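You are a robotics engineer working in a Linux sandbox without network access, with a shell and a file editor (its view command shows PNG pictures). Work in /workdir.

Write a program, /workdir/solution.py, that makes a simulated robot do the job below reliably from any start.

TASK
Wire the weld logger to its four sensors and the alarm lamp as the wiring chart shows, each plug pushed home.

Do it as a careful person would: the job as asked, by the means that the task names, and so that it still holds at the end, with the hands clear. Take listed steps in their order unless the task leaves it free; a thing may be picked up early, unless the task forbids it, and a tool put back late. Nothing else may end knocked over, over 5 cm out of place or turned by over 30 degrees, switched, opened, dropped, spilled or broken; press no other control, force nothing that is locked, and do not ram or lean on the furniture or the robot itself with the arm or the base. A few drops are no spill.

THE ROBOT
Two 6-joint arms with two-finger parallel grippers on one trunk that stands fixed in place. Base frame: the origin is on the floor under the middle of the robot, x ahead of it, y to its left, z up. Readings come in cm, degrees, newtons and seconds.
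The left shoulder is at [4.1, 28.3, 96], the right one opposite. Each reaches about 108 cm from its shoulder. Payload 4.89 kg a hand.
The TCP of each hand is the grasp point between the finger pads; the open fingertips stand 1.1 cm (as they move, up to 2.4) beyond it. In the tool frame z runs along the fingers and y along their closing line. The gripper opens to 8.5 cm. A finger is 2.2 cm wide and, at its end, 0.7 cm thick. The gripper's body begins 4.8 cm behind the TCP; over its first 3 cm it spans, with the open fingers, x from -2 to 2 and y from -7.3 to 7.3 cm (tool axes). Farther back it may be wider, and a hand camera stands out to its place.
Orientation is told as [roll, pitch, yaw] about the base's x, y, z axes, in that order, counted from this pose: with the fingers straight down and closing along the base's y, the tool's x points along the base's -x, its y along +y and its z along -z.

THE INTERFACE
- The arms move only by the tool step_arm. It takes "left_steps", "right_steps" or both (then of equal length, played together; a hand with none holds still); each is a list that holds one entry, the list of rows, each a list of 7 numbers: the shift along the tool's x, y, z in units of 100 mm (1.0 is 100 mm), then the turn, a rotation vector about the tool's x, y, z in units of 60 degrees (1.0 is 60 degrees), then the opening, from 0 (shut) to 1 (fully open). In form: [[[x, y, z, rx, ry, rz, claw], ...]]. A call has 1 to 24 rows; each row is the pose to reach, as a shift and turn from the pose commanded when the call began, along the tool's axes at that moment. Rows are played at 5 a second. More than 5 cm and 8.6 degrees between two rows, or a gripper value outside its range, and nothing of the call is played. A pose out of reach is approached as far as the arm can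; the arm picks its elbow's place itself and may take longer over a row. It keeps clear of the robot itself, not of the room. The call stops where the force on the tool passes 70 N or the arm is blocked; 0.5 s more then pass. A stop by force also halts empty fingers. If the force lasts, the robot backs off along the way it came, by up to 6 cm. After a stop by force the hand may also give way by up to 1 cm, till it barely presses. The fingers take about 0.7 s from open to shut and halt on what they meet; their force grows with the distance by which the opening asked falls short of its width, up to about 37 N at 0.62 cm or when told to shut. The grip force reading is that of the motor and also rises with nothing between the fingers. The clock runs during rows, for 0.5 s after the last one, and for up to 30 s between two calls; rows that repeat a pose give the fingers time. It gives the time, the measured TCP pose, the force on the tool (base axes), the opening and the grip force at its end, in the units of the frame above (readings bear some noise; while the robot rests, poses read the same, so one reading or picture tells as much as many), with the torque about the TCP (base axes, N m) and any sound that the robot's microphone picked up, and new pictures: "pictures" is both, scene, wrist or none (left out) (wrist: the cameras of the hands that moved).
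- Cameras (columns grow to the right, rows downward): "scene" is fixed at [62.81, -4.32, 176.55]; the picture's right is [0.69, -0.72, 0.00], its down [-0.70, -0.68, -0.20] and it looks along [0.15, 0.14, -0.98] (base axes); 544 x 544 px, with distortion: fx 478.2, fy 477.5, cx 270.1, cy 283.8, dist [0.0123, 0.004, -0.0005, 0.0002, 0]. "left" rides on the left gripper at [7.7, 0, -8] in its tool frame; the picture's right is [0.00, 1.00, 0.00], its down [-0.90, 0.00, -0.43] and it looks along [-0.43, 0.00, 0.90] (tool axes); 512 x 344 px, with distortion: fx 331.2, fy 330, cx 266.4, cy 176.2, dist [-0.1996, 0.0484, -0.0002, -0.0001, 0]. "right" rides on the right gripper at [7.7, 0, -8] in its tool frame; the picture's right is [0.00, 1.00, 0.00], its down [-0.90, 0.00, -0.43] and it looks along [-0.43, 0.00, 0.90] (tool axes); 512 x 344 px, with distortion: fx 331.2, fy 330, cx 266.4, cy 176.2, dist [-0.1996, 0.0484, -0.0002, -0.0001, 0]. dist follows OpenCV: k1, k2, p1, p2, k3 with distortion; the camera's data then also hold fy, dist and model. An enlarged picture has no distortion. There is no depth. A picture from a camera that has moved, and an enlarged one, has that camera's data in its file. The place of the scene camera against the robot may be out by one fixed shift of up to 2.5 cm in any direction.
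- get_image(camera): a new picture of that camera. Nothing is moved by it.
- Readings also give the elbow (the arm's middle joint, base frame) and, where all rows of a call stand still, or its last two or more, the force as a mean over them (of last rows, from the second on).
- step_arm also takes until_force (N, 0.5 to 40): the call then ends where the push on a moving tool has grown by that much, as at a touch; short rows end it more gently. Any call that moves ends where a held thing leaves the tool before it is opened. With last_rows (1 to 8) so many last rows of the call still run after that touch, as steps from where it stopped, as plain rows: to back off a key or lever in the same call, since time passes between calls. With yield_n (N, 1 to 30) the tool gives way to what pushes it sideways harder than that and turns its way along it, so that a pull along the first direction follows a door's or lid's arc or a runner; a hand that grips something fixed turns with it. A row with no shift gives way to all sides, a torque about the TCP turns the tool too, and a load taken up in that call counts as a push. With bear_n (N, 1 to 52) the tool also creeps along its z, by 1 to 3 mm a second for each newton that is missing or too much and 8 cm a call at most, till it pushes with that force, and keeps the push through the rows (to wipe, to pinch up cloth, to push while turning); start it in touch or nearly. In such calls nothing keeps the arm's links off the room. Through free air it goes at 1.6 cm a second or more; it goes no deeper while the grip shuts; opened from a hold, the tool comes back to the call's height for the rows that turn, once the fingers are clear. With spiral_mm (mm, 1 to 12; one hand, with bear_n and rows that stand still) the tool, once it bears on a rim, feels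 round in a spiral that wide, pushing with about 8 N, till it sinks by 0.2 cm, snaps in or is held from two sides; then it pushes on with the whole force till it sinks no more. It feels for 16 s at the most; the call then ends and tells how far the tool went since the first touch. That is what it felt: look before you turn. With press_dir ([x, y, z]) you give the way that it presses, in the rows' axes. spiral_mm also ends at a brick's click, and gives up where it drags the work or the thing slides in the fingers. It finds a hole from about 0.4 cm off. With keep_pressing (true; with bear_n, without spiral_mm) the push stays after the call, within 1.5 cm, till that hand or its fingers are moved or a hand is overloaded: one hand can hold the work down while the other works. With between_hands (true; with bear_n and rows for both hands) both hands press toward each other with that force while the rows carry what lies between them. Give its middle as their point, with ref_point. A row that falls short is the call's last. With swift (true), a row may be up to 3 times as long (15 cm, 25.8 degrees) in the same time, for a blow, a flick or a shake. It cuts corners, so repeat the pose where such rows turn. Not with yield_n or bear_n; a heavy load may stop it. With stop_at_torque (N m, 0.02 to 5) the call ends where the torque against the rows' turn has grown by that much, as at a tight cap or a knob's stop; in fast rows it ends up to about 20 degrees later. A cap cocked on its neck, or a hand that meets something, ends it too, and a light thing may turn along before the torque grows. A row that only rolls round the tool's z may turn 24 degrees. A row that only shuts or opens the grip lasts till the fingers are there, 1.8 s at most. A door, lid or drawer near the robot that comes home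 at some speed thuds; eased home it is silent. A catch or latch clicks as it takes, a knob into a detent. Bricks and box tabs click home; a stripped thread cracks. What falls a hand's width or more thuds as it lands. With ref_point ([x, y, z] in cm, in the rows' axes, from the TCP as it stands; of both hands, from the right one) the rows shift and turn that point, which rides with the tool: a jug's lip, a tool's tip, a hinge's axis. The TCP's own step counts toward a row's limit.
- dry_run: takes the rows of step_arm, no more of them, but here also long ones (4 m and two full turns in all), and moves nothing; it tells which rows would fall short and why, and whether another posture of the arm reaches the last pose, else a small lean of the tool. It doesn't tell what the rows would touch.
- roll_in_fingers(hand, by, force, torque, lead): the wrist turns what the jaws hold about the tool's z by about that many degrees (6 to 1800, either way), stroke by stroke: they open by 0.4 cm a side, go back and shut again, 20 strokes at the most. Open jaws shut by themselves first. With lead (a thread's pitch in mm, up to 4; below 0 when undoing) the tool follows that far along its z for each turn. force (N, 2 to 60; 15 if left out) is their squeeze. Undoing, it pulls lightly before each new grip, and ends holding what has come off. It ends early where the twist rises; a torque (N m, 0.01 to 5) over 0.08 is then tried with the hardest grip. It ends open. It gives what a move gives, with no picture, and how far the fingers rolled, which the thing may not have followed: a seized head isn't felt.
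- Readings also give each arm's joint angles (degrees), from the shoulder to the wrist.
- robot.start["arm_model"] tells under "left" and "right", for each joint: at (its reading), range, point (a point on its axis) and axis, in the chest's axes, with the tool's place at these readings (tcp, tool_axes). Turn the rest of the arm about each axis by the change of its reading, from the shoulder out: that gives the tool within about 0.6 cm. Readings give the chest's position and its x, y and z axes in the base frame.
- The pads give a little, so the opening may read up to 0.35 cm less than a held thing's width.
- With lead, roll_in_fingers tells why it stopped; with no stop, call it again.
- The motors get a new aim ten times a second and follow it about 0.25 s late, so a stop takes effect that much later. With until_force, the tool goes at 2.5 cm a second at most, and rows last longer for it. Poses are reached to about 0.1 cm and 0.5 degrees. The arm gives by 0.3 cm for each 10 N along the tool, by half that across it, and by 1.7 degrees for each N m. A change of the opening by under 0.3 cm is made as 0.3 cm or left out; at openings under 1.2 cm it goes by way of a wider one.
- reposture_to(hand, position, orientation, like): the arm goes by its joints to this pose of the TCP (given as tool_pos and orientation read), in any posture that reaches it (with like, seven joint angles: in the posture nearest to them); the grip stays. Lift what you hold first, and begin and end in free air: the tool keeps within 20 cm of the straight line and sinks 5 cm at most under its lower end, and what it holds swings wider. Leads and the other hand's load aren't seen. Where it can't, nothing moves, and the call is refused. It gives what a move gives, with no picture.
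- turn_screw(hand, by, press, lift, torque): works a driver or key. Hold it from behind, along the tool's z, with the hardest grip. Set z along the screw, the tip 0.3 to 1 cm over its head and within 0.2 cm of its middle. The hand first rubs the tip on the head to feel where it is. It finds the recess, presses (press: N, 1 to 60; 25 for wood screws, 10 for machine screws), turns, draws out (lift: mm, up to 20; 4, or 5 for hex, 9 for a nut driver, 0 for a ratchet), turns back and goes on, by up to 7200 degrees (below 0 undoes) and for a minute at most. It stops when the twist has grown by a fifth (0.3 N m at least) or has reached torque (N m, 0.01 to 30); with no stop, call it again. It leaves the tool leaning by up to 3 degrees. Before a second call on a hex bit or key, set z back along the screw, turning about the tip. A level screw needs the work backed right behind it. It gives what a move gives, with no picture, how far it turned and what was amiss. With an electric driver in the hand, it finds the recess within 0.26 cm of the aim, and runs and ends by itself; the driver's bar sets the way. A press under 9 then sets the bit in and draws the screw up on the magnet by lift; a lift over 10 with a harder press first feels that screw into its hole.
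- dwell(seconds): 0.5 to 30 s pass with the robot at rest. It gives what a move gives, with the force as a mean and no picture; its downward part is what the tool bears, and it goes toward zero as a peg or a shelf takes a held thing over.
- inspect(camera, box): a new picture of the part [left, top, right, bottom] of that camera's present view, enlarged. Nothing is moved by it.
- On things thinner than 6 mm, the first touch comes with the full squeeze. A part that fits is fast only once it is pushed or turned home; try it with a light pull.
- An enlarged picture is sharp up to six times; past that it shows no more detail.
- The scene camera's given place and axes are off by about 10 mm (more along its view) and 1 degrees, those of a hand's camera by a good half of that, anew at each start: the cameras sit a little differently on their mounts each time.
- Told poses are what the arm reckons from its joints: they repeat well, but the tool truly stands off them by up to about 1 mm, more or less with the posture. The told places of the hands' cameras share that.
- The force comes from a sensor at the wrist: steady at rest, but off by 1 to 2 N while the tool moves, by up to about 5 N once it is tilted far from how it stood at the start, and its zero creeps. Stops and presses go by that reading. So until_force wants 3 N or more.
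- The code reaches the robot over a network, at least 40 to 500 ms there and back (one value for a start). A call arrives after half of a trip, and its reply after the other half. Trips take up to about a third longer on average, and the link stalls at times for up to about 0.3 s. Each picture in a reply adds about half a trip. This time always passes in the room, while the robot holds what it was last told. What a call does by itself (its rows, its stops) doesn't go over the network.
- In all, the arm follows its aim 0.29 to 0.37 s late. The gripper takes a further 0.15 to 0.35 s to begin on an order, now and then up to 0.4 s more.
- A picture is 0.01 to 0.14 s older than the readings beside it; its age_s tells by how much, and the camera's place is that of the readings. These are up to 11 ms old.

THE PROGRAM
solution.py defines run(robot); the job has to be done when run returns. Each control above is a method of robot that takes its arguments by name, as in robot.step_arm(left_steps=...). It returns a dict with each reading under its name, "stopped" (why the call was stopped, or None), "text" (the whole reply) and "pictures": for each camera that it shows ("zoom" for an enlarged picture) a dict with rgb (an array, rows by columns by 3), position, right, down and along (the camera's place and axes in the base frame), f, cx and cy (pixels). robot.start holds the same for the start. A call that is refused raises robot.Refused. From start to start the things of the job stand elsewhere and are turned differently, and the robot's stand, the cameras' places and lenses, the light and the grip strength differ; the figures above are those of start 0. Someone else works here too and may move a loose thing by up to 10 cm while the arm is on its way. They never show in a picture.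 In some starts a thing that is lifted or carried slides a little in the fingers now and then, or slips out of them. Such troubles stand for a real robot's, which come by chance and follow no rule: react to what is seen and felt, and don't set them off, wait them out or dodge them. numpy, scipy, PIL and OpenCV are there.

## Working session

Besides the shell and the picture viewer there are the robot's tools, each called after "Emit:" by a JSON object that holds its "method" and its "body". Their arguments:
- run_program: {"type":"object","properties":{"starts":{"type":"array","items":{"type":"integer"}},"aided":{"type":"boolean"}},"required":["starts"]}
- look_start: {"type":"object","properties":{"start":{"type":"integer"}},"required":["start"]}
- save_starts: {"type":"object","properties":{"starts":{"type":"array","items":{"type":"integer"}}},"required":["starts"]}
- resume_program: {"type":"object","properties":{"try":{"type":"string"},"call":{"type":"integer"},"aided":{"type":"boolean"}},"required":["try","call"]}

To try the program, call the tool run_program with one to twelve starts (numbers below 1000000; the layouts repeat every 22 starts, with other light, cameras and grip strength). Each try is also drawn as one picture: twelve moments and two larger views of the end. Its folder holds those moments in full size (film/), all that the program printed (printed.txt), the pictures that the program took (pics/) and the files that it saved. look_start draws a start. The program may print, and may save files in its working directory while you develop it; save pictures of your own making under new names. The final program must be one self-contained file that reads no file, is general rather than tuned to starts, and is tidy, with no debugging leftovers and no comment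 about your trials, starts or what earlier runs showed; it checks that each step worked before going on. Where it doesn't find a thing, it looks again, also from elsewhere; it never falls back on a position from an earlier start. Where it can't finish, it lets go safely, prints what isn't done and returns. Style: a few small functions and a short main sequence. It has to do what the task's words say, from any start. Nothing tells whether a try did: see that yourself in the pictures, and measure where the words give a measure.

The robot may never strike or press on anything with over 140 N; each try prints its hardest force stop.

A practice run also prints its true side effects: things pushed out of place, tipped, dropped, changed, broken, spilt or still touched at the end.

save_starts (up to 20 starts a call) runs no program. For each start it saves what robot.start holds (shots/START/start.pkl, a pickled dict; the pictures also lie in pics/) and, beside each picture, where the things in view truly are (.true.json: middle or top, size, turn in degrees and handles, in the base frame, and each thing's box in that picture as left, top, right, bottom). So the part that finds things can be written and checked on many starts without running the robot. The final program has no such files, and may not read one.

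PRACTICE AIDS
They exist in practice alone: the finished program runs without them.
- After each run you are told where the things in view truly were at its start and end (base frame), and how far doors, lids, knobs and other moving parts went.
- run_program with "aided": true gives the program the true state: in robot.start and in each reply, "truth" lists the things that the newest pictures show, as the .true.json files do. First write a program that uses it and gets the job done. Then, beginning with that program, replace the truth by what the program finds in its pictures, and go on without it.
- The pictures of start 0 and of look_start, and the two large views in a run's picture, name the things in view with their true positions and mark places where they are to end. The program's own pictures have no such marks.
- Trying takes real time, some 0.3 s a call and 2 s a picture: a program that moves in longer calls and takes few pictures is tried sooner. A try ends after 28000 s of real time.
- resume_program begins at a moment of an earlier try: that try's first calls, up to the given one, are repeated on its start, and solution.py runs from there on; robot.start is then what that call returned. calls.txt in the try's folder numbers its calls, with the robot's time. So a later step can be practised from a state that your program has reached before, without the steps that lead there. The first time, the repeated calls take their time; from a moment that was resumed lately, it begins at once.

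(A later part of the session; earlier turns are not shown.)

```bash
cd /workdir; cat dev/p1_vision.py
```

```text
"""Wire the weld logger to its sensors and the alarm lamp. Lengths in cm, angles in degrees."""
from collections import namedtuple
from itertools import product

import cv2
import numpy as np
from scipy import ndimage
from scipy.optimize import least_squares
from scipy.spatial.transform import Rotation

# The wiring chart: lead, device, input of the logger.
CHART = [("green", "GAS FLOW", "A"), ("red", "CURRENT", "B"), ("blue", "VOLTAGE", "D"),
         ("white", "ALARM", "C"), ("yellow", "WIRE SPEED", "E")]

# The row of devices: each socket's distance to the left of the logger's middle.
SOCKETS = {"CURRENT": 36.5, "VOLTAGE": 27.0, "GAS FLOW": 17.5, "A": 8.0, "B": 4.0, "C": 0.0,
           "D": -4.0, "E": -8.0, "WIRE SPEED": -17.5, "ALARM": -27.0}
BENCH_DEPTH = 28.0
BENCH_Z, SOCKET_Z, RING_RADIUS = 74.0, 77.53, 0.57

# A plug, along its axis from its middle: boot, coloured barrel, metal nut, metal nose.
TAIL, SHOULDER, NUT, NOSE, TIP = -2.8, -1.6, 0.93, 1.9, 2.8
RADIUS, NOSE_RADIUS = 0.75, 0.45
LEAD_LENGTH, LEAD_Z = 57.0, 74.3

# Hues as (log red/green, log blue/green), counted from the hue of the bench top.
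HUES = {"red": (0.8, 0.11), "blue": (-0.4, 0.66), "green": (-0.72, -0.29),
        "yellow": (0.09, -0.82), "grey": (-0.07, 0.16)}

UP = np.array([0.0, 0.0, 1.0])
Plug = namedtuple("Plug", "colour centre axis score")


def unit(v):
    return v / np.linalg.norm(v, axis=-1, keepdims=True)


def heading(yaw, rise=0.0):
    yaw, rise = np.broadcast_arrays(np.radians(yaw), np.radians(rise))
    return np.stack([np.cos(yaw) * np.cos(rise), np.sin(yaw) * np.cos(rise), np.sin(rise)], -1)


def yaw_of(v):
    return np.degrees(np.arctan2(v[1], v[0]))


def ramp(x, low, high):
    return np.clip((x - low) / (high - low), 0, 1)


def grid(*ranges):
    return np.stack(np.meshgrid(*ranges, indexing="ij"), -1).reshape(-1, len(ranges))


# ---------------------------------------------------------------- pictures

class View:
    """A picture with its camera, whose told place and axes `mount` corrects.

    `pads` are the corners of the finger pads, which must not be taken for anything else."""

    def __init__(self, picture, mount=np.zeros(6), bench_hue=None, pads=()):
        self.picture, self.bench_hue, self.pads, self.layers = picture, bench_hue, pads, {}
        told = np.array([picture["right"], picture["down"], picture["along"]], float)
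        self.origin = picture["position"] + mount[:3] @ told
        self.axes = Rotation.from_rotvec(mount[3:], degrees=True).as_matrix() @ told
        self.focal = np.array([picture["f"], picture.get("fy", picture["f"])])
        self.middle = np.array([picture["cx"], picture["cy"]])
        self.dist = picture.get("dist", np.zeros(5))

    def project(self, points):
        q = (points - self.origin) @ self.axes.T
        x, y = np.clip(np.moveaxis(q[..., :2] / np.maximum(q[..., 2:], 0.1), -1, 0), -1.5, 1.5)
        k1, k2, p1, p2, k3 = self.dist
        r = x * x + y * y
        gain = 1 + r * (k1 + r * (k2 + r * k3))
        bent = np.stack([x * gain + 2 * p1 * x * y + p2 * (r + 2 * x * x),
                         y * gain + 2 * p2 * x * y + p1 * (r + 2 * y * y)], -1)
        return bent * self.focal + self.middle

    def pixels_per_cm(self):
        return self.focal[0] / (self.origin[2] - BENCH_Z)

    def sees(self, points, margin=8):
        pixel, size = self.project(points), np.array(self.picture["rgb"].shape[1::-1])
        return ((pixel > margin) & (pixel < size - margin)).all(-1)

    def sample(self, name, points, outside=0.0):
        """The values of a layer where the points appear."""
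        pixel = self.project(points)
        return ndimage.map_coordinates(self.layer(name), [pixel[..., 1], pixel[..., 0]],
                                       order=1, cval=outside)

    def layer(self, name):
        if name not in self.layers:
            self.layers[name] = self.make_layer(name).astype(np.float32)
        return self.layers[name]

    def make_layer(self, name):
        rgb = self.picture["rgb"].astype(np.float32)
        if name == "light":
            return np.log(rgb.mean(2) + 15)
        if name in ("redness", "blueness"):
            log = np.log(cv2.GaussianBlur(rgb, (0, 0), 0.8) + 8)
            return log[..., 0 if name == "redness" else 2] - log[..., 1]
        if name.startswith("soft "):
            return cv2.GaussianBlur(self.layer(name[5:]), (0, 0), 0.12 * self.pixels_per_cm())
        if name == "open":
            mask = np.ones(rgb.shape[:2], np.uint8)
            for corners in self.pads:
                cv2.fillConvexPoly(mask, cv2.convexHull(self.project(corners).astype(np.int32)), 0)
            return mask
        hue = np.dstack([self.layer("redness"), self.layer("blueness")]) - self.bench_hue
        if name == "bench":
            return ramp(np.linalg.norm(hue, axis=2), 0.11, 0.05)
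        if name == "shine":
            weight = self.layer("bench") ** 2 + 1e-4
            blur = lambda image: ndimage.uniform_filter(ndimage.uniform_filter(image, 41), 41)
            return self.layer("light") - blur(weight * self.layer("light")) / blur(weight)
        if name == "clutter":
            return np.max([self.layer(n) for n in ("red", "blue", "green", "yellow", "metal")], 0)
        if name == "bulk":
            size = int(0.9 * self.pixels_per_cm()) | 1
            disc = cv2.getStructuringElement(cv2.MORPH_ELLIPSE, (size, size))
            return cv2.morphologyEx(self.layer("clutter"), cv2.MORPH_OPEN, disc)
        if name == "metal":
            return self.layer("grey") * ramp(self.layer("shine"), -0.8, -0.55)
        if name == "white":
            return self.layer("grey") * ramp(self.layer("shine"), -0.1, 0.12)
        share = hue @ HUES[name] / np.dot(HUES[name], HUES[name])
        astray = np.abs(hue @ unit(np.array([HUES[name][1], -HUES[name][0]])))
        if name == "grey":
            return (ramp(share, 0.2, 0.75) * ramp(share, 2.6, 1.9) * ramp(astray, 0.16, 0.08)
                    * self.layer("open"))
        return ramp(share, 0.3, 0.75) * ramp(astray / np.maximum(share, 0.3), 0.45, 0.3)


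# ---------------------------------------------------------------- the row of sockets

class Row:
    """The row of devices: `middle` is the logger's middle socket, `inward` points into it."""

    def __init__(self, x, y, yaw):
        self.pose, self.middle = np.array([x, y, yaw]), np.array([x, y, SOCKET_Z])
        self.yaw, self.inward, self.left = yaw, heading(yaw), heading(yaw + 90)

    def socket(self, name):
        return self.middle + SOCKETS[name] * self.left

    def point(self, before, left, z):
        return self.middle - before * self.inward + left * self.left + (z - SOCKET_Z) * UP

    def local(self, points):
        """Distance before the front faces, distance to the left, height."""
        d = points - self.middle
        return -d @ self.inward, d @ self.left, points[..., 2]


def ring_score(view, centres, left, spokes=16):
    """How well a socket's thin bright ring shows round each centre."""
    ridges = []
    for angle in np.arange(spokes) * 2 * np.pi / spokes:
        spoke = RING_RADIUS * (np.cos(angle) * left + np.sin(angle) * UP)
        inner, ring, outer = (view.sample("light", centres + k * spoke, 9) for k in (0.55, 1, 1.45))
        ridges.append(np.minimum(ring - np.maximum(inner, outer), 0.5))
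    return np.sort(ridges, 0)[:spokes * 3 // 4].mean(0)


def guess_row(views):
    """The rough place of the row that puts the most sockets on rings, and its score."""
    xs, ys = np.arange(72, 102, 0.12), np.arange(-70, 70, 0.12)
    points = grid(xs, ys, [SOCKET_Z])
    evidence = 0
    for view in views:
        score, seen = np.zeros(len(points)), view.sees(points)
        score[seen] = ring_score(view, points[seen], heading(90), 12)
        score = np.clip(score, 0, 0.12).reshape(len(xs), len(ys))
        evidence = evidence + ndimage.gaussian_filter(ndimage.maximum_filter(score, (9, 11)), 3)
    places, best = grid(np.arange(74, 100, 0.3), np.arange(-30, 25, 0.3)), (0, None)
    for yaw in np.arange(-10, 10.1, 1.0):
        spots = places[:, None] + np.outer(list(SOCKETS.values()), heading(yaw + 90)[:2])
        index = ((spots - (xs[0], ys[0])) / 0.12).T
        total = ndimage.map_coordinates(evidence, index, order=0).sum(0)
        if total.max() > best[0]:
            best = total.max(), Row(*places[total.argmax()], yaw)
    return best


def find_ring(view, guess, left, reach):
    """The centre of the ring near a guess, in the plane of the face, or None."""
    if not view.sees(guess, 12):
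        return None
    for span, step, blur in ((reach, 0.06, 1), (0.09, 0.015, 1.5)):
        steps = np.arange(-span, span + 1e-6, step)
        centres = guess + grid(steps, steps) @ np.array([left, UP])
        score = ring_score(view, centres, left, 24).reshape(len(steps), -1)
        score = ndimage.gaussian_filter(score, blur)
        guess = centres[score.argmax()]
    return guess if score.max() > 0.045 else None


def adjust(pictures, row, mounts, reach):
    """Fit the row's place and the hand cameras' mounts to the rings in (side, picture) pairs."""
    sightings = []
    for side, picture in pictures:
        view = View(picture, mounts[side])
        rings = {name: find_ring(view, row.socket(name), row.left, reach) for name in SOCKETS}
        rings = {name: ring for name, ring in rings.items() if ring is not None}
        if rings:
            points = np.array(list(rings.values()))
            scale = np.linalg.norm(points - view.origin, axis=1)[:, None] / view.focal
            sightings.append((side, picture, list(rings), view.project(points), scale))

    def unpack(x):
        return Row(*x[:3]), dict(zip(mounts, x[3:].reshape(-1, 6)))

    def misses(x):
        row, mounts = unpack(x)
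        return np.vstack([np.zeros((0, 2))] + [
            (View(picture, mounts[side]).project(np.array([row.socket(n) for n in names])) - pixels)
            * scale for side, picture, names, pixels, scale in sightings])

    fit = least_squares(lambda x: np.r_[misses(x).ravel() / 0.04, x[3:] / 1.0],
                        np.concatenate([row.pose, *mounts.values()]), loss="soft_l1")
    return *unpack(fit.x), np.linalg.norm(misses(fit.x), axis=1)


# ---------------------------------------------------------------- plugs

def plug_probes():
    """Points (along, across, toward the camera) that a plug's parts cover or leave free."""
    def flanks(stations, across):
        return [(s, side * t, 0) for s in stations for t in across for side in (-1, 1)]

    def arcs(stations):
        return [(s, RADIUS * np.sin(a), RADIUS * np.cos(a)) for s in stations for a in (-0.7, 0, 0.7)]

    barrel, nut, near = (-1.3, -0.6, 0.1, 0.7), (1.3, 1.65), np.array([0.07, 0.22])
    return [np.array(points) for points in (
        flanks(barrel, RADIUS - near) + arcs([-1.2, -0.4, *(NUT - near)]) + flanks([-2, -2.6], [0.15]),
        flanks(nut, RADIUS - near) + arcs(NUT + near) + flanks(TIP - near, [0.1, 0.35]),
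        flanks(barrel, RADIUS + near) + flanks([-2.3, -2.8], [0.68]),
        flanks(nut, RADIUS + near) + flanks([2.6], NOSE_RADIUS + near) + flanks(TIP + near, [0.1, 0.3]))]


PROBES = plug_probes()


def facing(view, centres, axes):
    """For each plug the directions along it, across it, and toward the camera."""
    across = unit(np.cross(view.origin - centres, axes))
    return np.stack([axes, across, np.cross(axes, across)], 1)


def plug_score(view, colour, centres, axes):
    """How well a plug of this colour shows at each pose, up to 1."""
    sight, frames = view.origin - centres, facing(view, centres, axes)
    body, head, by_body, by_head = (centres[:, None] + probes @ frames for probes in PROBES)
    rim = -np.sign((sight * axes).sum(1))[:, None, None] * NOSE_RADIUS * 0.85 * frames[:, None, 2]
    head[:, -8:] += rim
    by_head[:, -8:] += rim
    body, by_body = view.sample(colour, body).mean(1), view.sample(colour, by_body).mean(1)
    head, by_head = view.sample("metal", head).mean(1), view.sample("metal", by_head).mean(1)
    return (body - 0.7 * by_body).clip(0) * (0.3 + 0.7 * (head - 0.7 * by_head))


def fit_plug(view, colour, centre, yaw):
    """Refine the place and heading of a plug that lies on the bench."""
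    pose, steps = np.r_[centre, yaw], np.linspace(-1, 1, 5)
    for k in range(5):
        poses = pose + grid(0.6 * steps, 0.6 * steps, [0], 12 * steps) / 2 ** k
        score = plug_score(view, colour, poses[:, :3], heading(poses[:, 3]))
        pose = poses[score.argmax()]
    return Plug(colour, pose[:3], heading(pose[3]), score.max())


def distinct(plugs):
    """The best of the plugs that stand for the same one."""
    kept = []
    for plug in sorted(plugs, key=lambda p: -p.score):
        if all(axis_gap(plug, other) > 1.0 for other in kept):
            kept.append(plug)
    return kept


def axis_gap(a, b):
    along = np.linspace(-1.3, 1.7, 7)[:, None]
    ends = (a.centre + along * a.axis)[:, None] - (b.centre + along * b.axis)
    return np.linalg.norm(ends[..., :2], axis=2).min()


def find_plugs(view, colour, row, least):
    """The plugs of one colour that lie on the bench before the devices and score at least so well."""
    befores, lefts = np.arange(0.4, BENCH_DEPTH + 1, 0.2), np.arange(-60, 70, 0.2)
    spots = grid(befores, lefts)
    points = row.point(spots[:, :1], spots[:, 1:], BENCH_Z + RADIUS)
    cover = view.sample(colour, points).reshape(len(befores), -1) > 0.5
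    depth = ndimage.distance_transform_edt(cover).ravel() * 0.2
    found, turns = [], grid([-0.8, 0, 0.8], np.arange(0, 360, 15))
    for _ in range(14):
        if depth.max() < 0.55:
            break
        seed = points[depth.argmax()]
        depth[np.linalg.norm(points - seed, axis=1) < 1.1] = 0
        axes = heading(turns[:, 1])
        centres = seed + turns[:, :1] * axes
        score = plug_score(view, colour, centres, axes)
        ahead = axes @ axes[score.argmax()] > 0
        for k in (score.argmax(), np.where(ahead, -1, score).argmax()):
            if score[k] > 0.12:
                found.append(fit_plug(view, colour, centres[k], turns[k, 1]))
    return distinct(p for p in found if p.score > least)


def plug_outline():
    """Lines (along, across, toward the camera) that show as edges from behind and above a plug."""
    def rim(station, radius, low, high):
        angle = np.radians(np.linspace(low, high, 7))
        return np.c_[np.full(7, station), radius * np.sin(angle), radius * np.cos(angle)]

    half = np.array([rim(-2.86, 0.31, 80, 130), np.linspace((-2.7, 0.32, 0), (-2.1, 0.42, 0), 7),
                     rim(-1.5, 0.73, 85, 125), np.linspace((-1.2, 0.71, 0), (0.8, 0.69, 0), 7),
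                     rim(0.9, 0.71, 5, 65), rim(1.75, 0.74, 5, 75), rim(2.66, 0.5, 5, 75)])
    return np.concatenate([half, half * (1, -1, 1)])


OUTLINE = plug_outline()


def outline_score(view, centres, axes, blur):
    """How strong the picture's edges are along the outline of a plug at each pose."""
    width = blur * view.focal[0] / np.linalg.norm(centres[0] - view.origin)
    pixels = view.project(centres[:, None, None] + OUTLINE @ facing(view, centres, axes)[:, None])
    normals = unit(np.gradient(pixels, axis=2))[..., ::-1] * (1, -1) * width
    image = cv2.GaussianBlur(np.log(view.picture["rgb"] + np.float32(15)), (0, 0), 0.7 * width)
    inner, outer = (cv2.remap(image, np.float32(pixels + k * normals).reshape(len(centres), -1, 2), None,
                              cv2.INTER_LINEAR, borderMode=cv2.BORDER_REPLICATE) for k in (-1, 1))
    return np.sqrt(np.linalg.norm(inner - outer, axis=2)).mean(1)


def fit_outline(view, guess, directions, spans, counts):
    """Move a plug along three directions, and raise its tip, till its outline lies on edges."""
    poses = grid(*(np.linspace(-span, span, count) for span, count in zip(spans, counts)))
    steps = np.unique(grid(*[(-2, 0, 2)] * 4) * spans / counts, axis=0)
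    for stage, blur in enumerate((0.06, 0.04, 0.04, 0.025, 0.025, 0.025), 1):
        centres, axes = guess.centre + poses[:, :3] @ directions, heading(yaw_of(guess.axis), poses[:, 3])
        score = outline_score(view, centres, axes, blur)
        best = np.argsort(-score)[:50]
        poses = (poses[best, None] + steps * 0.65 ** stage).reshape(-1, 4)
    return Plug(guess.colour, centres[best[0]], axes[best[0]], score[best[0]])


# ---------------------------------------------------------------- leads

def follow_lead(views, row, colour, start, direction, length, passed=np.zeros((0, 3))):
    """The course of a lead over the bench, as points half a cm apart, from about a start.

    Raised stretches show elsewhere in each view, so the nearest view counts as far as it goes."""
    views = sorted(views, key=lambda view: abs((view.origin - start) @ row.left))
    offsets, turns = np.linspace(-0.8, 0.8, 9), np.array([-20, -10, -4, 0, 4, 10, 20])
    paths = (np.r_[start[:2], LEAD_Z] + offsets[:, None] * np.cross(UP, direction))[:, None]
    yaws, scores, best = np.full(9, yaw_of(direction)), -offsets ** 2, (0, paths[4])
    for _ in range(int(2 * length)):
        parent, turn = grid(np.arange(len(paths)), turns).T
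        yaws = yaws[parent] + turn
        points = paths[parent, -1] + 0.5 * heading(yaws)
        before = row.local(points)[0]
        gaps = [np.linalg.norm(old - points[:, None], axis=2) for old in (paths[parent, :-3], passed)]
        worth = np.where(np.hstack(gaps).min(1, initial=9) > 0.8, 1, 0.3) * (abs(before - BENCH_DEPTH / 2) < 13.7)
        cover = np.select([view.sees(points, 3) for view in views],
                          [view.sample("soft " + colour, points) for view in views])
        scores = scores[parent] + cover * worth - 0.3 - (turn / 45) ** 2
        order = np.argsort(-scores)
        first = np.unique(np.c_[points[:, :2] // 0.2, yaws // 10][order], axis=0, return_index=True)[1]
        keep = order[np.sort(first)[:120]]
        paths = np.concatenate([paths[parent[keep]], points[keep, None]], 1)
        yaws, scores = yaws[keep], scores[keep]
        if scores[0] > best[0]:
            best = scores[0], paths[0]
        if scores[0] < best[0] - 5:
            break
    return best[1]
```

```bash
cd /workdir; cat dev/p2_hand.py dev/p3_plan.py
```

```text
# ---------------------------------------------------------------- hands

FINGERS_DOWN = np.diag([-1.0, 1.0, -1.0])
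FULL_OPENING = 8.5
TCP_TO_WRIST, WRIST_OFFSET, ARM_LENGTH = 24.2, 10.0, 79.5


def tool_axes(angles):
    """Columns x, y, z of the tool for (yaw, forward tilt of the fingers, sideways lean)."""
    yaw, tilt, lean = angles
    return Rotation.from_euler("yxz", [-tilt, lean, yaw], degrees=True).as_matrix() @ FINGERS_DOWN


def fingertip(opening):
    """How far the fingertips stand beyond the TCP: they swing on links."""
    return np.sqrt(5.75 ** 2 - (opening / 2 - 0.55) ** 2) - 3.36


class Hand:
    """One arm with its gripper and camera."""

    def __init__(self, robot, side):
        self.robot, self.side, self.sign = robot, side, 1 if side == "left" else -1
        self.mount, self.bench_hue, self.opening = np.zeros(6), None, FULL_OPENING
        self.angles, self.heard, self.other = np.zeros(3), "", None
        self.read(robot.start)
        self.first_pose = self.place, self.axes

    def read(self, reply):
        self.heard += "".join(line for line in reply["text"].splitlines() if "heard" in line)
        self.place = np.array(reply[self.side + "_tool_pos"], float)
        self.force = np.array(reply[self.side + "_force"], float)
        self.width = reply[self.side + "_width"]
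        turn = Rotation.from_euler("xyz", reply[self.side + "_orientation"], degrees=True)
        self.axes = turn.as_matrix() @ FINGERS_DOWN
        pitch, lean, yaw = turn.as_euler("yxz", degrees=True)
        yaw += 360 * round((self.angles[0] - yaw) / 360)
        self.angles = np.array([yaw, -pitch, lean])

    def path(self, stops, step):
        """Poses, a row apart, on straight lines through (place, angles) stops."""
        poses, last = [], np.r_[self.place, self.angles]
        for place, angles in stops:
            goal = np.r_[place, angles]
            count = max(np.linalg.norm((goal - last)[:3]) / step, np.abs(goal - last)[3:].sum() / 7.5)
            poses += [np.split(pose, 2) for pose in np.linspace(last, goal, int(count) + 2)[1:]]
            last = goal
        return poses

    def row(self, place, angles):
        turn = Rotation.from_matrix(self.axes.T @ tool_axes(angles)).as_rotvec(degrees=True)
        shift = (place - self.place) @ self.axes
        return [*(shift / 10).tolist(), *(turn / 60).tolist(), self.opening / FULL_OPENING]

    def move(self, *stops, step=4.0, settle=1, other_to=None, **options):
        """Go through the stops, while the other hand may go to one too; False if it falls short."""
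        paths = {self: self.path(stops, step)}
        if other_to:
            paths[self.other] = self.other.path([other_to], 4.0)
        length = max(map(len, paths.values())) + settle
        for first in range(0, length, 24):
            steps = {}
            for hand, poses in paths.items():
                poses = (poses + poses[-1:] * length)[first:min(first + 24, length)]
                steps[hand.side + "_steps"] = [[hand.row(*pose) for pose in poses]]
                hand.angles = poses[-1][1]
            try:
                reply = self.robot.step_arm(**steps, **options)
            except self.robot.Refused:  # the arm fell behind its path
                reply = {**self.robot.dwell(seconds=0.5), "stopped": True}
            self.read(reply)
            self.other.read(reply)
            if reply["stopped"] or "out of reach" in reply["text"]:
                return False
        return True

    def shift(self, *shifts, **options):
        return self.move(*((self.place + by, self.angles) for by in shifts), **options)

    def grip(self, opening):
        self.opening = float(opening)
        self.shift(0, settle=5)

    def reach_to_spare(self, place, angles):
        """By how much the arm could reach farther than this pose with its elbow still bent."""
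        shoulder = np.add(self.robot.start["chest position"],
                          self.robot.start["arm_model"][self.side]["point"][0])
        fingers = tool_axes(angles)[:, 2]
        wrist = place - fingers * TCP_TO_WRIST - shoulder
        wrist -= unit(np.cross(fingers, np.cross(UP, wrist))) * WRIST_OFFSET
        return ARM_LENGTH - np.linalg.norm(wrist)

    def wrist_yaw(self, yaw):
        """The yaw nearest to the given one that the wrist allows."""
        return self.sign * np.clip((self.sign * yaw + 192) % 360 - 192, -165, 140)

    def view(self):
        picture = self.robot.get_image(camera=self.side)["pictures"][self.side]
        pad = grid([-1.3, 1.3], np.add([-0.1, 1.2], self.width / 2), np.add([-4, 0.2], fingertip(self.width)))
        pads = [self.place + pad * (1, side, 1) @ self.axes.T for side in (-1, 1)]
        return View(picture, self.mount, self.bench_hue, pads)

    def enlarged(self, point):
        """An enlarged view round a point."""
        picture, (place, axes) = self.robot.start["pictures"][self.side], self.first_pose
        pixel = View(picture, self.mount).project(place + axes @ ((point - self.place) @ self.axes))
        size, half = np.array(picture["rgb"].shape[1::-1]), np.array([120, 90])
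        pixel = np.clip(pixel, half, size - half).astype(int)
        reply = self.robot.inspect(camera=self.side, box=np.r_[pixel - half, pixel + half].tolist())
        return View(reply["pictures"]["zoom"], self.mount, self.bench_hue)


# ---------------------------------------------------------------- ways to hold a plug

# `widths` are the limits of what the gripper reads if the hold is good; `target` is the socket, if the
# plug can go to one; `lead` is the course from the plug to the fingers, if they hold its lead.
Hold = namedtuple("Hold", "cost hand plug place angles opening widths target lead", defaults=[None, None])
ON_BARREL, ON_ENDS, ON_LEAD = (1.35, 1.65), (3.95, 4.85), (0.15, 0.95)
TILT = 12.0


def gripper_points(opening):
    """Points on the outside of the fingers, their links, the body and the camera (tool frame)."""
    gap, tip = opening / 2, fingertip(opening)
    outline = np.array([(1.1, gap + 0.7, tip), (1.2, gap + 1.4, tip - 0.8), (1.3, gap + 1.6, tip - 3.6),
                        (1.5, gap + 3.25, tip - 5), (2.0, 4.9 + gap / 2, -5.0),
                        (2.0, 6.25 + gap / 4, -7.3), (3.8, 3.8, -9.0)])
    pad = grid([1.1], [gap + 0.1], tip - np.arange(0, 4.0))
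    outline = np.vstack([outline, (outline[1:] + outline[:-1]) / 2, pad])
    sides = grid([-1, 0, 1], [-1, 1], [1])
    camera = grid([5.5, 7.7, 9.9], [-2, 0, 2], [-6])
    return np.vstack([(outline[:, None] * sides).reshape(-1, 3), camera])


def device_clearance(row, points):
    before, left, z = row.local(points)
    top = BENCH_Z + np.where(np.abs(left) < 12, 9.0, 8.0)
    beside = np.maximum(left - 40.5, -31.5 - left)
    housings = np.max([before, z - top, beside], 0)
    fittings = np.max([before + 1.2, z - BENCH_Z - 14, beside, 13 - np.abs(left)], 0)
    return min(housings.min(), fittings.min())


def plug_spine(plug):
    return plug.centre + np.linspace(-1.6, 1.9, 6)[:, None] * plug.axis


def crowding(row, place, angles, opening, others):
    """A cost for how near the gripper comes to the devices and to the spines of other plugs."""
    points = place + gripper_points(opening) @ tool_axes(angles).T
    if device_clearance(row, points) < 0.2:
        return np.inf
    points = np.vstack([points + k * UP for k in (0, 0.7, 1.4)])
    gap = np.linalg.norm(points[:, None] - others, axis=2).min(initial=9) - RADIUS
    return 12 * max(0.17 - gap, 0)


def patch(plug, along, across):
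    """Points on the bench beside a plug, between the given limits."""
    spots = grid(np.linspace(*along, 9), np.linspace(*across, 5))
    return plug.centre - 0.15 * UP + spots @ np.array([plug.axis, np.cross(UP, plug.axis)])


def litter(view, row, points):
    """A cost for the leads, and more so the plugs, that cover these points of the bench."""
    before = row.local(points)[0]
    cover = view.sample("clutter", points) + 3 * view.sample("bulk", points)
    return (cover * (before > 0.4) * (before < BENCH_DEPTH - 0.3)).mean()


def overlaid(view, plug, low, high):
    """How much of a stretch of a plug another lead covers; on its metal a white one doesn't show."""
    stations = np.arange(low, high, 0.15)
    points = plug.centre + 0.7 * UP + stations[:, None] * plug.axis
    cover = [view.sample(colour, points) * (colour != "white" or stations < NUT - 0.3)
             for colour, _, _ in CHART if colour != plug.colour]
    return np.max(cover, 0).sum() * 0.15


def seat_pose(row, socket, held, tilt):
    """The tool's pose that puts a plug home whose middle is at `held` in the tool frame."""
    angles = np.array([row.yaw, tilt, 0.0])
    return row.socket(socket) - NOSE * row.inward - tool_axes(angles) @ held, angles


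def best_socket(hand, row, sockets, tilt):
    """The cost and name of the best socket within reach; with none, the plug is only moved."""
    spare = {name: hand.reach_to_spare(*seat_pose(row, name, [-0.3, 0, 1.9], tilt)) for name in sockets}
    return min(((cost + max(3 - spare[name], 0) / 4, name) for name, cost in sockets.items()
                if spare[name] > 0), default=(4.5, None))


def side_holds(hand, view, row, plug, others, sockets):
    """Ways to take a plug across its barrel, upright or leaning away from something."""
    yaw, across = hand.wrist_yaw(yaw_of(plug.axis)), np.cross(UP, plug.axis)
    skew = np.degrees(np.arccos(min(heading(yaw) @ plug.axis, 1)))
    blurred_rim = RADIUS + 3.4 / view.pixels_per_cm()
    for tilt, lean in ((TILT, 0), (4, -7), (4, 7), (4, -13), (4, 13)) if skew < 16 else ():
        angles = np.array([yaw, tilt, lean])
        axes, plugging = tool_axes(angles), best_socket(hand, row, sockets, tilt)
        margins = [(1.1, 1.1)] if lean else list(product((1.1, 1.55), repeat=2))
        for along, (left, right) in product((-1.4, -0.8, -0.3, 0.3, 1.4), margins):
            place = plug.centre + along * plug.axis + (left - right) / 2 * across
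            lowest = place[2] + (gripper_points(left + right) @ axes[2]).min()
            place += (BENCH_Z + 0.03 - lowest) / axes[2, 2] * axes[:, 2]
            if hand.reach_to_spare(place + 4 * UP, angles) < 0:
                continue
            cost, target = plugging if along < 0.5 else (4.0, None)
            cost += crowding(row, place, angles, left + right, others) + skew / 10 + abs(lean) / 9
            cost += 0.5 * (along + 0.3) ** 2 * (along < 0.5) + 0.3 * (3.1 - left - right)
            stretch = (along - 1.2, along + 1.2)
            cost += 8 * overlaid(view, plug, *stretch)
            for side, inner in ((1, left), (-1, right)):
                cost += 6 * litter(view, row, patch(plug, stretch, (side * blurred_rim, side * (inner + 0.1))))
                cost += (2 + abs(lean) / 3) * litter(
                    view, row, patch(plug, stretch, (side * inner, side * (inner + 0.8))))
            yield Hold(cost, hand, plug, place, angles, left + right, ON_BARREL, target)


def end_holds(hand, view, row, plug, others):
    """Ways to pinch a plug between its tip and its shoulder, one finger riding over the boot.

    This needs no room beside the plug, but serves only to lay it elsewhere."""
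    length, opening = TIP - SHOULDER, 6.4
    for side, tilt, offset in product((1, -1), (8, 18, 28), (0, -0.45, 0.45)):
        angles = np.array([hand.wrist_yaw(yaw_of(plug.axis) - 90 * side), tilt, -7 * side])
        axes, shoulder = tool_axes(angles), (offset, -side * (length + 0.1) / 2, fingertip(length) + 0.17)
        place = plug.centre + SHOULDER * plug.axis - axes @ shoulder
        if (abs(heading(angles[0]) @ plug.axis) > 0.02 or hand.reach_to_spare(place + 4 * UP, angles) < 0
                or place[2] + (gripper_points(length) @ axes[2]).min() < BENCH_Z - 0.2):
            continue
        cost = 3 + abs(offset) + tilt / 40 + abs(angles[0]) / 300 + crowding(row, place, angles, opening, others)
        cost += 6 * overlaid(view, plug, -3.6, -1.4) + 2 * overlaid(view, plug, -1.4, TIP)
        cost += litter(view, row, patch(plug, (TIP + 0.3, TIP + 2), (-1.1, 1.1)))
        yield Hold(cost, hand, plug, place, angles, opening, ON_ENDS)


def lead_holds(hand, views, row, plug, course, others, first=2):
    """Ways to take a plug by its lead, whose course begins at its tail, to draw it elsewhere."""
    opening = 2.0
    for k, side in product(range(first, min(len(course) - 2, 80), 2), (1, -1)):
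        piece = plug._replace(centre=course[k], axis=unit(course[k - 2] - course[k + 2]))
        angles = np.array([hand.wrist_yaw(yaw_of(side * piece.axis)), 0, 0])
        place = np.r_[course[k, :2], BENCH_Z - 0.05 + fingertip(opening)]
        if abs(heading(angles[0]) @ piece.axis) < 0.98 or hand.reach_to_spare(place + 4 * UP, angles) < 0:
            continue
        view = min(views, key=lambda view: np.linalg.norm(view.origin - place))
        cost = 2.7 + k / 12 + abs(angles[0]) / 300 + crowding(row, place, angles, opening, others)
        cost += 4 * (1 - view.sample(plug.colour, course[k - 2:k + 3]).mean())
        cost += 9 * sum(litter(view, row, patch(piece, (-1.8, 1.8), (0.45 * s, 1.9 * s))) for s in (1, -1))
        yield Hold(cost, hand, plug, place, angles, opening, ON_LEAD, None, course[:k + 1])
```

```bash
cd /workdir; cat dev/p4_job.py
```

```text
# ---------------------------------------------------------------- looking

# Where the two hands look from: before the row, the left hand's and the right hand's way left.
VIEWPOINTS = [(17, 21, -17), (13, 13, -25), (20, 40, -36), (13, 29, -9), (27, 21, -17)]


class Job:
    """What is known of the bench: the row, the plugs that are home, and the holds tried."""

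    def __init__(self, robot):
        self.hands = left, right = Hand(robot, "left"), Hand(robot, "right")
        left.other, right.other = right, left
        self.row, self.home, self.tried, self.views = None, {}, [], []

    def open_sockets(self, colour):
        return [name for lead, *ends in CHART for name in ends if lead == colour and name not in self.home]

    def seated_plug(self, name):
        return Plug(self.home[name], self.row.socket(name) - NOSE * self.row.inward, self.row.inward, 1)

    def parked(self, hand):
        return (42.0, 48.0 * hand.sign, 104.0), np.zeros(3)

    def move_both(self, hand, stop, other_stop):
        """Bring both hands, open, to their stops; one that is in the other's way goes first."""
        hand.opening = hand.other.opening = FULL_OPENING
        for mover, goal, other_goal in ((hand.other, other_stop, stop), (hand, stop, other_stop)):
            if mover.sign * (mover.place[1] - other_goal[0][1]) < 22:
                mover.move(goal, settle=0)
        hand.move(stop, settle=2, other_to=other_stop)

    def move_alone(self, hand, place, angles):
        self.move_both(hand, (place, angles), self.parked(hand.other))


def find_row(job):
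    """Find the sockets, and learn from them how each hand's camera truly sits."""
    pictures = []
    for x, y in ((72, 19), (76, 26), (68, 16)):
        job.move_both(job.hands[0], *(((x, y * hand.sign - 4, 90), (0, 22, 0)) for hand in job.hands))
        pictures += [(hand.side, hand.view().picture) for hand in job.hands]
        score, job.row = guess_row([View(picture) for _, picture in pictures[-2:]])
        if score > 0.35:
            break
    for hand in job.hands:
        for before, left, z, yaw, tilt in ((9, 24, 85, 0, 22), (7, 24, 87, 40, 15), (6, 15, 86, 0, 3),
                                           (8, 12, 87, -40, 18), (10, 4, 85, 0, 28)):
            place = job.row.point(before, left * hand.sign + 2, z)
            job.move_alone(hand, place, (job.row.yaw + yaw * hand.sign, tilt, 0))
            pictures.append((hand.side, hand.view().picture))
    mounts = {hand.side: hand.mount for hand in job.hands}
    for reach in (1.8, 0.5):
        job.row, mounts, misses = adjust(pictures, job.row, mounts, reach)
    for hand in job.hands:
        hand.mount = mounts[hand.side]
    return (misses < 0.1).sum() >= 25


def loose_plugs(job, view):
    """The plugs in a view that lie on the bench and still have a socket to go to."""
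    plugs = []
    for colour, _, _ in CHART:
        seated = [job.seated_plug(name).centre for name, lead in job.home.items() if lead == colour]
        least = 0.33 if seated or colour == "white" else 0.22
        for plug in find_plugs(view, colour, job.row, least) if len(seated) < 2 else ():
            sight = unit(plug.centre - view.origin)
            if all(np.linalg.norm(np.cross(centre - view.origin, sight)) > 1.5 for centre in seated):
                plugs.append(plug)
    return plugs


def bench_view(job, hand):
    """A view from above the bench; the first one tells what hue the bench has in this camera."""
    view = hand.view()
    if hand.bench_hue is None:
        spots = grid(np.arange(8, 26, 0.5), np.arange(-15, 15, 0.5) + 19 * hand.sign)
        points = job.row.point(spots[:, :1], spots[:, 1:], BENCH_Z)
        hue = [np.median(view.sample(name, points)) for name in ("redness", "blueness")]
        view.bench_hue = hand.bench_hue = np.array(hue)
    return view


def survey(job, viewpoints):
    """Look over the bench with both hands: the loose plugs, each with the view that shows it best."""
    shown, job.views, angles = {}, [], (job.row.yaw, -4, 0)
    for before, *lefts in viewpoints:
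        job.move_both(job.hands[0], *((job.row.point(before, aside, 103), angles) for aside in lefts))
        job.views += [bench_view(job, hand) for hand in job.hands]
        for view in job.views[-2:]:
            for plug in loose_plugs(job, view):
                aside = abs((plug.centre - view.origin) @ job.row.left)
                plug = plug._replace(score=plug.score - aside / 300)
                shown[plug.score] = plug, view
        plugs = []
        for colour, _, _ in CHART:
            own = distinct(plug for plug, _ in shown.values() if plug.colour == colour)
            plugs += own[:len(job.open_sockets(colour))]
        if sum(plug.score > 0.28 for plug in plugs) + len(job.home) == len(SOCKETS):
            break
    return [shown[plug.score] for plug in plugs]


def look_at_seats(job, tolerance):
    """Strike off the plugs that have left their sockets; those that stand out or askew."""
    row, offsets = job.row, {}
    ways = np.array([-row.inward, row.left, UP])
    for hand, left, names in ((job.hands[0], 32, ("CURRENT", "VOLTAGE")), (job.hands[0], 12, ("GAS FLOW", "A")),
                              (job.hands[1], -2, "BCDE"), (job.hands[1], -22, ("WIRE SPEED", "ALARM"))):
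        job.move_alone(hand, row.point(5, left, 89), (row.yaw, 8, 0))
        for name in filter(job.home.get, names):
            plug = job.seated_plug(name)
            view = hand.enlarged(plug.centre)
            seen = fit_outline(view, plug, ways, (0.6, 0.2, 0, 0), (25, 9, 1, 1))
            if seen.score < 0.3 or find_ring(view, row.socket(name), row.left, 0.3) is not None:
                del job.home[name]
            else:
                offsets[hand, name] = ways[:2] @ (seen.centre - plug.centre)
    usual_out, usual_aside = np.median(list(offsets.values()) or [(0, 0)], 0)
    return [seat for seat, (out, aside) in offsets.items()
            if max(out - usual_out, abs(aside - usual_aside)) > tolerance]


# ---------------------------------------------------------------- choosing

def socket_costs(job, plug, loose):
    """A cost for each socket that the plug may go to.

    Its lead would hang over what lies before the socket, and drags its other end if it goes nose first."""
    row = job.row
    before, left, _ = row.local(np.reshape([other.centre for other in loose], (-1, 3)))
    costs, names = {}, job.open_sockets(plug.colour)
    for name in names:
        beneath = (1.2 * ramp(before, 16, 8) + 4 * ramp(before, 9, 6)) * ramp(abs(left - SOCKETS[name]), 11, 7)
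        forward = ((row.socket(name) - plug.centre) @ row.left) * (plug.axis @ row.left)
        costs[name] = beneath.sum() + (len(names) - 1) * 4 * ramp(forward, -5, 10)
    return costs


def repeat_cost(job, hold):
    """Holds like those that have failed at this spot cost more."""
    return sum(1 + (old.widths == hold.widths) + 2 * (np.linalg.norm(old.place - hold.place) < 0.4)
               for old in job.tried if old.plug.colour == hold.plug.colour
               and np.linalg.norm(old.plug.centre - hold.plug.centre) < 1.2)


def cheapest(job, holds):
    holds = [hold._replace(cost=hold.cost + repeat_cost(job, hold)) for hold in holds if hold.cost < np.inf]
    return min(holds, key=lambda hold: hold.cost, default=None)


def obstacles(job, loose):
    """The spines of the loose plugs, of those that are home, and of their leads' first stretch."""
    seated = [job.seated_plug(name) for name in job.home]
    leads = [plug._replace(centre=plug.centre - 3 * plug.axis) for plug in seated]
    return np.reshape([plug_spine(plug) for plug in loose + seated + leads], (-1, 3))


def lead_cover(job, colour, before):
    """The points of a line along the bench that this lead covers."""
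    points = job.row.point(before, np.arange(-60, 70, 0.2)[:, None], LEAD_Z)
    return points[np.max([view.sample("soft " + colour, points) for view in job.views], 0) > 0.6]


def overhang(job, plug):
    """From 0 to 1, how far a lead that is plugged in nowhere has gone over the bench's edge."""
    at_edge = lead_cover(job, plug.colour, BENCH_DEPTH - 0.8)
    on_bench = np.linalg.norm(at_edge - plug.centre, axis=1).min(initial=LEAD_LENGTH)
    return ramp(on_bench, 28, 12) * (len(job.open_sockets(plug.colour)) == 2)


def plug_holds(job, hands, plug, view, loose):
    """All ways to take the plug itself."""
    loose = [other for other in loose if axis_gap(other, plug) > 1.0]
    others, sockets = obstacles(job, loose), socket_costs(job, plug, loose)
    sockets = {name: cost - min(sockets.values()) for name, cost in sockets.items()}
    doubt, slip = 6 * ramp(plug.score, 0.35, 0.15), 5 * overhang(job, plug)
    return [hold._replace(cost=hold.cost + doubt + slip * (hold.widths == ON_ENDS)) for hand in hands
            for hold in (*side_holds(hand, view, job.row, plug, others, sockets),
                         *end_holds(hand, view, job.row, plug, others))]


def holds_along(job, plug, course, loose):
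    others = obstacles(job, loose)
    return [hold for hand in job.hands for hold in lead_holds(hand, job.views, job.row, plug, course, others)]


def lost_end(job, name):
    """Follow the lead from a socket to where it ends or hangs over the edge: the course from there back."""
    row, colour = job.row, job.home[name]
    tail = row.socket(name) + (TAIL - NOSE) * row.inward
    eye = min((view.origin for view in job.views), key=lambda eye: abs((eye - tail) @ row.left))
    start = eye + (tail - eye) * (eye[2] - LEAD_Z) / (eye[2] - SOCKET_Z)
    course = follow_lead(job.views, row, colour, start, -row.inward, LEAD_LENGTH + 8)
    if row.local(course[-1])[0] > BENCH_DEPTH - 1.5:
        for point in lead_cover(job, colour, BENCH_DEPTH - 1):
            if np.linalg.norm(course - point, axis=1).min() > 1.2:
                back = follow_lead(job.views, row, colour, point, row.inward, 40, course)
                return (back if len(back) > 8 else course)[::-1]
    return course[::-1]


def lead_of(job, plug):
    """The course of a plug's lead from its tail; it is surest followed from the end that is home."""
    course = np.zeros((0, 3))
    for name in (name for name, colour in job.home.items() if colour == plug.colour):
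        course = lost_end(job, name)
        gaps = np.linalg.norm(course[:24] - plug.centre, axis=1)
        if gaps.min() < 1.5:
            return course[gaps.argmin() + 5:]
    tail = plug.centre + TAIL * plug.axis
    return follow_lead(job.views, job.row, plug.colour, tail, -plug.axis, 42, passed=course[-50:])


def best_hold(job, plug, view, loose):
    """The cheapest way to move this plug on, or None."""
    holds = plug_holds(job, job.hands, plug, view, loose)
    if not (best := cheapest(job, holds)) or best.cost > 2.8:
        best = cheapest(job, holds + holds_along(job, plug, lead_of(job, plug), loose))
    return best


def hold_on_lost(job, name, loose):
    """The cheapest way to get at the unseen plug whose lead comes from this socket, or None."""
    row, course = job.row, lost_end(job, name)
    if len(course) < 12:
        return None
    plug = Plug(job.home[name], course[0] + 0.45 * UP, unit(course[0] - course[4]), 0)
    if row.local(course[0])[0] < BENCH_DEPTH - 1.5:
        return cheapest(job, holds_along(job, plug, course[6:], loose + [plug]))
    hand = min(job.hands, key=lambda hand: abs(course[0, 1] - 25 * hand.sign))
    depth = max(LEAD_LENGTH - len(course) / 2 - 13, 5)
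    place = row.point(BENCH_DEPTH + 1.5, row.local(course[0] + 2 * plug.axis)[1], BENCH_Z - depth)
    return cheapest(job, (Hold(4 + abs(out), hand, plug, place - out * row.inward, np.array([row.yaw, 36, 0]),
                               FULL_OPENING, ON_LEAD) for out in (0, 1.8, -1.8)))


def risk(job, plug):
    """How much can go wrong while a plug waits: it may get shut in, or its lead go over the edge."""
    before = job.row.local(plug.centre)[0]
    total = 5 * ramp(before, 8, 4) + ramp(before, 20, 0) * 4 + 3 * ramp(before, 17, 26) + 9 * overhang(job, plug)
    if len(job.open_sockets(plug.colour)) == 2:
        total += 1.7 * sum(len(lead_cover(job, plug.colour, BENCH_DEPTH - gap)) > 0 for gap in (0.8, 2.3, 4, 6))
    return total


def choose(job, sightings):
    """The hold to try next: cheap ones, and those on plugs at risk, go first."""
    def urgency(hold):
        hung_over = min(socket_costs(job, hold.plug, loose).values()) if hold.target else 0
        return hold.cost + hung_over - risk(job, hold.plug)

    loose = [plug for plug, _ in sightings]
    holds = [best_hold(job, plug, view, loose) for plug, view in sightings]
    holds += [hold_on_lost(job, name, loose) for name, colour in job.home.items()
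              if job.open_sockets(colour) and all(plug.colour != colour for plug in loose)]
    return min(filter(None, holds), key=urgency, default=None)


def view_from_above(job, hold, point):
    for tilt in (0, 10, 20):
        angles = np.array([hold.angles[0], tilt, hold.angles[2] / 2])
        place = point - tool_axes(angles) @ (2, 0, 16)
        if hold.hand.reach_to_spare(place, angles) > 0:
            break
    job.move_alone(hold.hand, place, angles)
    return hold.hand.view()


def look_at_plug(job, hold, loose):
    """Look at the plug from just above, and plan the hold anew from that picture."""
    plug, view = hold.plug, view_from_above(job, hold, hold.plug.centre)
    seen = loose_plugs(job, view)
    near = [p for p in seen if p.colour == plug.colour and np.linalg.norm(p.centre - plug.centre) < 3]
    if not near:
        return None
    plug = min(near, key=lambda p: np.linalg.norm(p.centre - plug.centre) - 2 * p.score)
    others = [p for p in seen if p.score > 0.5 and view.sees(p.centre, 20)]
    others += [p for p in loose if all(axis_gap(p, q) > 1.0 for q in others + [hold.plug])]
    return cheapest(job, plug_holds(job, [hold.hand], plug, view, others))


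def look_at_lead(job, hold, loose):
    """Look at the lead from just above, and plan the hold anew from that picture."""
    view, k = view_from_above(job, hold, hold.lead[-1]), max(len(hold.lead) - 8, 0)
    way = unit(hold.lead[k + 2] - hold.lead[k])
    course = np.vstack([hold.lead[:k], follow_lead([view], job.row, hold.plug.colour, hold.lead[k], way, 9)])
    return cheapest(job, lead_holds(hold.hand, [view], job.row, hold.plug, course, obstacles(job, loose), k + 2))


def drawn_along(hold, shifts):
    """How far the plug goes for each shift of the hand: a long lead only pulls."""
    if hold.lead is None:
        return shifts
    length, gaps = len(hold.lead) / 2 - TAIL, (hold.place + shifts - hold.plug.centre) * (1, 1, 0)
    pulled = unit(gaps) * (np.linalg.norm(gaps, axis=1, keepdims=True) - length).clip(0)
    return shifts + (pulled - shifts) * ramp(length, 5, 10)


def free_spot(job, hold):
    """The hand's shift that brings the plug to a near spot with room all round."""
    row, plug = job.row, hold.plug
    spots = grid(np.arange(7.5, BENCH_DEPTH - 2, 0.7), np.arange(-24, 24.1, 0.7) + row.local(hold.place)[1])
    shifts = row.point(spots[:, :1], spots[:, 1:], hold.place[2]) - hold.place
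    moves = drawn_along(hold, shifts)
    before, left, _ = row.local(plug.centre + moves)
    cost = 0.12 * np.linalg.norm(shifts, axis=1) + (abs(before - 14) - 4).clip(0) ** 2 / 6
    for weight, along, across in ((8, (-2.8, 3), (-1, 1)), (10, (-1.8, 1.2), (-2.2, 2.2)), (3, (-4, 4), (-3, 3))):
        points = patch(plug, along, across) + moves[:, None]
        clutter = np.max([view.sample("clutter", points) for view in job.views], 0)
        cost += weight * np.where(row.local(points)[0] > 0.4, clutter, 0.3).mean(1)
    for name, colour in job.home.items():
        cost += 3 * ramp(before, 13, 8) * ramp(abs(left - SOCKETS[name]), 7, 3)
        if colour == plug.colour:
            slack = LEAD_LENGTH - 5 - (0 if hold.lead is None else len(hold.lead) / 2)
            cost += 2 * (np.linalg.norm(spots - (4.7, SOCKETS[name]), axis=1) - slack).clip(0)
    sockets = dict.fromkeys(job.open_sockets(plug.colour), 0)
    takers = [hand for hand in job.hands if best_socket(hand, row, sockets, TILT)[1]]
    for k in cost.argsort():
        above, angles = plug.centre + moves[k] + 6 * UP, (yaw_of(plug.axis), TILT, 0)
        if (hold.hand.reach_to_spare(hold.place + shifts[k] + 4 * UP, hold.angles) > 0
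                and any(hand.reach_to_spare(above, angles) > 1.5 for hand in takers)):
            return shifts[k]
    return np.zeros(3)


# ---------------------------------------------------------------- handling

def has_plug(hand):
    return hand.width > 0.7


def has_anything(hand):
    return hand.width > ON_LEAD[0]


def let_go(hand, back=np.zeros(3)):
    hand.grip(hand.width + 1)
    hand.shift(3 * UP + 0.15 * back, (91 - hand.place[2]) * UP + back, step=2.2, settle=0)


def take(hold):
    """Come down on the plug and grip it: the hold as it came to be, or None."""
    hand, fingers = hold.hand, tool_axes(hold.angles)[:, 2]
    way = unit(fingers - hold.plug.axis * (fingers @ hold.plug.axis))
    hand.opening = hold.opening
    hand.move((hold.place - 10 * way, hold.angles), (hold.place - 6 * way, hold.angles), step=2.5)
    if hand.move((hold.place - 1.6 * way, hold.angles), step=0.7, settle=2, until_force=4.5):
        hand.move((hold.place, hold.angles), step=0.2, until_force=3.5)
    if (hold.place - hand.place) @ way < 0.7:
        hand.grip(3.45 if hold.widths == ON_ENDS else 0)
        if hold.widths[0] < hand.width < hold.widths[1]:
            return hold._replace(place=hand.place)
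        hand.grip(hold.opening)
    hand.shift(-4 * way, -14 * way, step=2, settle=0)
    return None


def carry(job, hand, place, angles, height):
    """Take a plug over the leads and clear of the devices; False if it snags or slips out."""
    def clear_of_row(point):
        return np.r_[(point - job.row.inward * max(8 - job.row.local(point)[0], 0))[:2], BENCH_Z + height]

    stops = (clear_of_row(hand.place), hand.angles), (clear_of_row(place), angles), (place, angles)
    return hand.move(*stops, step=3, settle=2, until_force=4.5) and has_anything(hand)


def lay_down(job, hold, shift):
    """Put the held plug down as it lay, by `shift` from where it was taken."""
    hand, place = hold.hand, hold.place + shift
    if has_anything(hand):
        carry(job, hand, place + 1.5 * UP, hold.angles, max(6.5, hand.place[2] - BENCH_Z))
    if has_anything(hand):
        hand.shift((place[2] - hand.place[2]) * UP, step=0.3, until_force=3.5)
    let_go(hand)


def fish(job, hold):
    """Take a lead that hangs over the edge low down, and lay its plug on the bench."""
    hand, row = hold.hand, job.row
    outside = hold.place - 5 * row.inward
    above = np.r_[outside[:2], BENCH_Z + 20]
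    job.move_alone(hand, above, hold.angles)
    if hand.move((outside, hold.angles), (hold.place, hold.angles), step=1, until_force=6):
        hand.grip(0)
    if not ON_LEAD[0] < hand.width < ON_BARREL[1]:
        hand.grip(FULL_OPENING)
    axis = row.left * hand.sign
    angles = np.array([yaw_of(-axis), TILT, 0])
    hand.move((np.r_[outside[:2], hand.place[2]], hold.angles), (above, hold.angles), (above, angles), step=3)
    if hand.width < ON_BARREL[1]:
        plug = hold.plug._replace(centre=hold.plug.centre + 12 * row.inward, axis=axis)
        hold = hold._replace(plug=plug, place=plug.centre - 7 * axis + 4 * UP, angles=angles)
        lay_down(job, hold, free_spot(job, hold))


def seen_in_hand(hand, guess, face):
    """The plug as it truly lies in the fingers; a tip that rests on the face tells its distance."""
    view = hand.enlarged(guess.centre)
    sight, across = unit(guess.centre - view.origin), hand.axes[:, 1]
    directions = np.array([np.cross(sight, across), sight, across])
    seen = fit_outline(view, guess, directions, (1.6, 1.5, 0.15, 24), (33, 11, 3, 13))
    gap = (face - seen.centre - TIP * seen.axis) @ guess.axis
    return seen._replace(centre=seen.centre + sight * gap / (sight @ guess.axis) * (abs(gap) < 0.4))


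def push_home(hand, row, place, angles):
    """Push the held plug straight in, firmly; True if it snaps home."""
    hand.heard = ""
    hand.move((place + 1.5 * row.inward, angles), step=0.16, settle=0, until_force=22)
    return "snap" in hand.heard and has_plug(hand)


def plug_in(job, hold, held):
    """Bring the plug, held just before its socket, home; after a miss, see how it lies and aim anew."""
    hand, row, socket = hold.hand, job.row, job.row.socket(hold.target)
    tilt, missed = hold.angles[1], False
    for _ in range(4):
        guess = hold.plug._replace(centre=hand.place + hand.axes @ held, axis=row.inward)
        seen = seen_in_hand(hand, guess, socket)
        off = seen.centre + TIP * seen.axis - guess.centre - TIP * guess.axis
        rise = np.degrees(np.arcsin(seen.axis[2]))
        if missed or abs(off[2]) > 0.25 or abs(rise) > 4 or np.linalg.norm(off) > 0.7:
            held, tilt = held + (seen.centre - guess.centre) @ hand.axes * (1, 0, 1), tilt - rise
        place, angles = seat_pose(row, hold.target, held, np.clip(tilt, -2, 35))
        if seen.score < 0.45 or not has_plug(hand) or not -8 < tilt < 40:
            return False
        hand.move((place - 1.7 * row.inward, angles), step=0.4, settle=2)
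        if push_home(hand, row, place, angles):
            return True
        missed = True
    return False


def wire(job, hold):
    """Take the held plug to its socket and plug it in, or else lay it down again."""
    hand, row = hold.hand, job.row
    held = (hold.plug.centre - hold.place) @ tool_axes(hold.angles) * (1, 0, 1)
    place, angles = seat_pose(row, hold.target, held, hold.angles[1])
    if not carry(job, hand, place - 2.6 * row.inward, angles, 9.5):
        lay_down(job, hold, 0)
    elif plug_in(job, hold, held):
        job.home[hold.target] = hold.plug.colour
        let_go(hand, -4 * row.inward)
    else:
        lay_down(job, hold, free_spot(job, hold))


def press_again(job, hand, name):
    """Grip a plug that stands out of its socket, and push it home."""
    plug, row = job.seated_plug(name), job.row
    place, angles = seat_pose(row, name, np.array([-0.2, 0, 1.9]), TILT)
    job.move_alone(hand, place + 12 * UP, angles)
    if take(Hold(0, hand, plug, place - 0.3 * row.inward, angles, 2.7, ON_BARREL)):
        push_home(hand, row, place, angles)
        let_go(hand, -4 * row.inward)


def advance(job):
    """Find a loose plug and plug it in, or else move it to where it can be taken well."""
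    for viewpoints in (VIEWPOINTS[:2], VIEWPOINTS[2:]):
        sightings = survey(job, viewpoints)
        if rough := choose(job, sightings):
            break
    else:
        return False
    if rough.place[2] < BENCH_Z:
        job.tried.append(rough)
        fish(job, rough)
        return True
    look = look_at_plug if rough.lead is None else look_at_lead
    hold = look(job, rough, [plug for plug, _ in sightings])
    worse = hold and hold.cost > rough.cost + 2.5 and not repeat_cost(job, hold)
    job.tried.append(rough if worse else hold or rough)
    if hold and not worse and (hold := take(hold)):
        if hold.target:
            wire(job, hold)
        else:
            lay_down(job, hold, free_spot(job, hold))
    return True


def wire_all(job):
    """Plug in what is loose and press home what stands out; the sockets where a plug still does."""
    standing_out = []
    for tolerance in (0.06, 0.12, 0.14, 0.14):
        for hand, name in standing_out:
            press_again(job, hand, name)
        while len(job.home) < len(SOCKETS) and len(job.tried) < 45 and advance(job):
            pass
        plugged_in = len(job.home)
        standing_out = look_at_seats(job, tolerance)
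        if len(job.home) == plugged_in and not standing_out:
            break
    return [name for _, name in standing_out]


def run(robot):
    job = Job(robot)
    doubtful = wire_all(job) if find_row(job) else []
    job.move_alone(job.hands[0], *job.parked(job.hands[0]))
    for name in SOCKETS:
        if name not in job.home or name in doubtful:
            print("Not done: no plug is seen to be home in", name)
```

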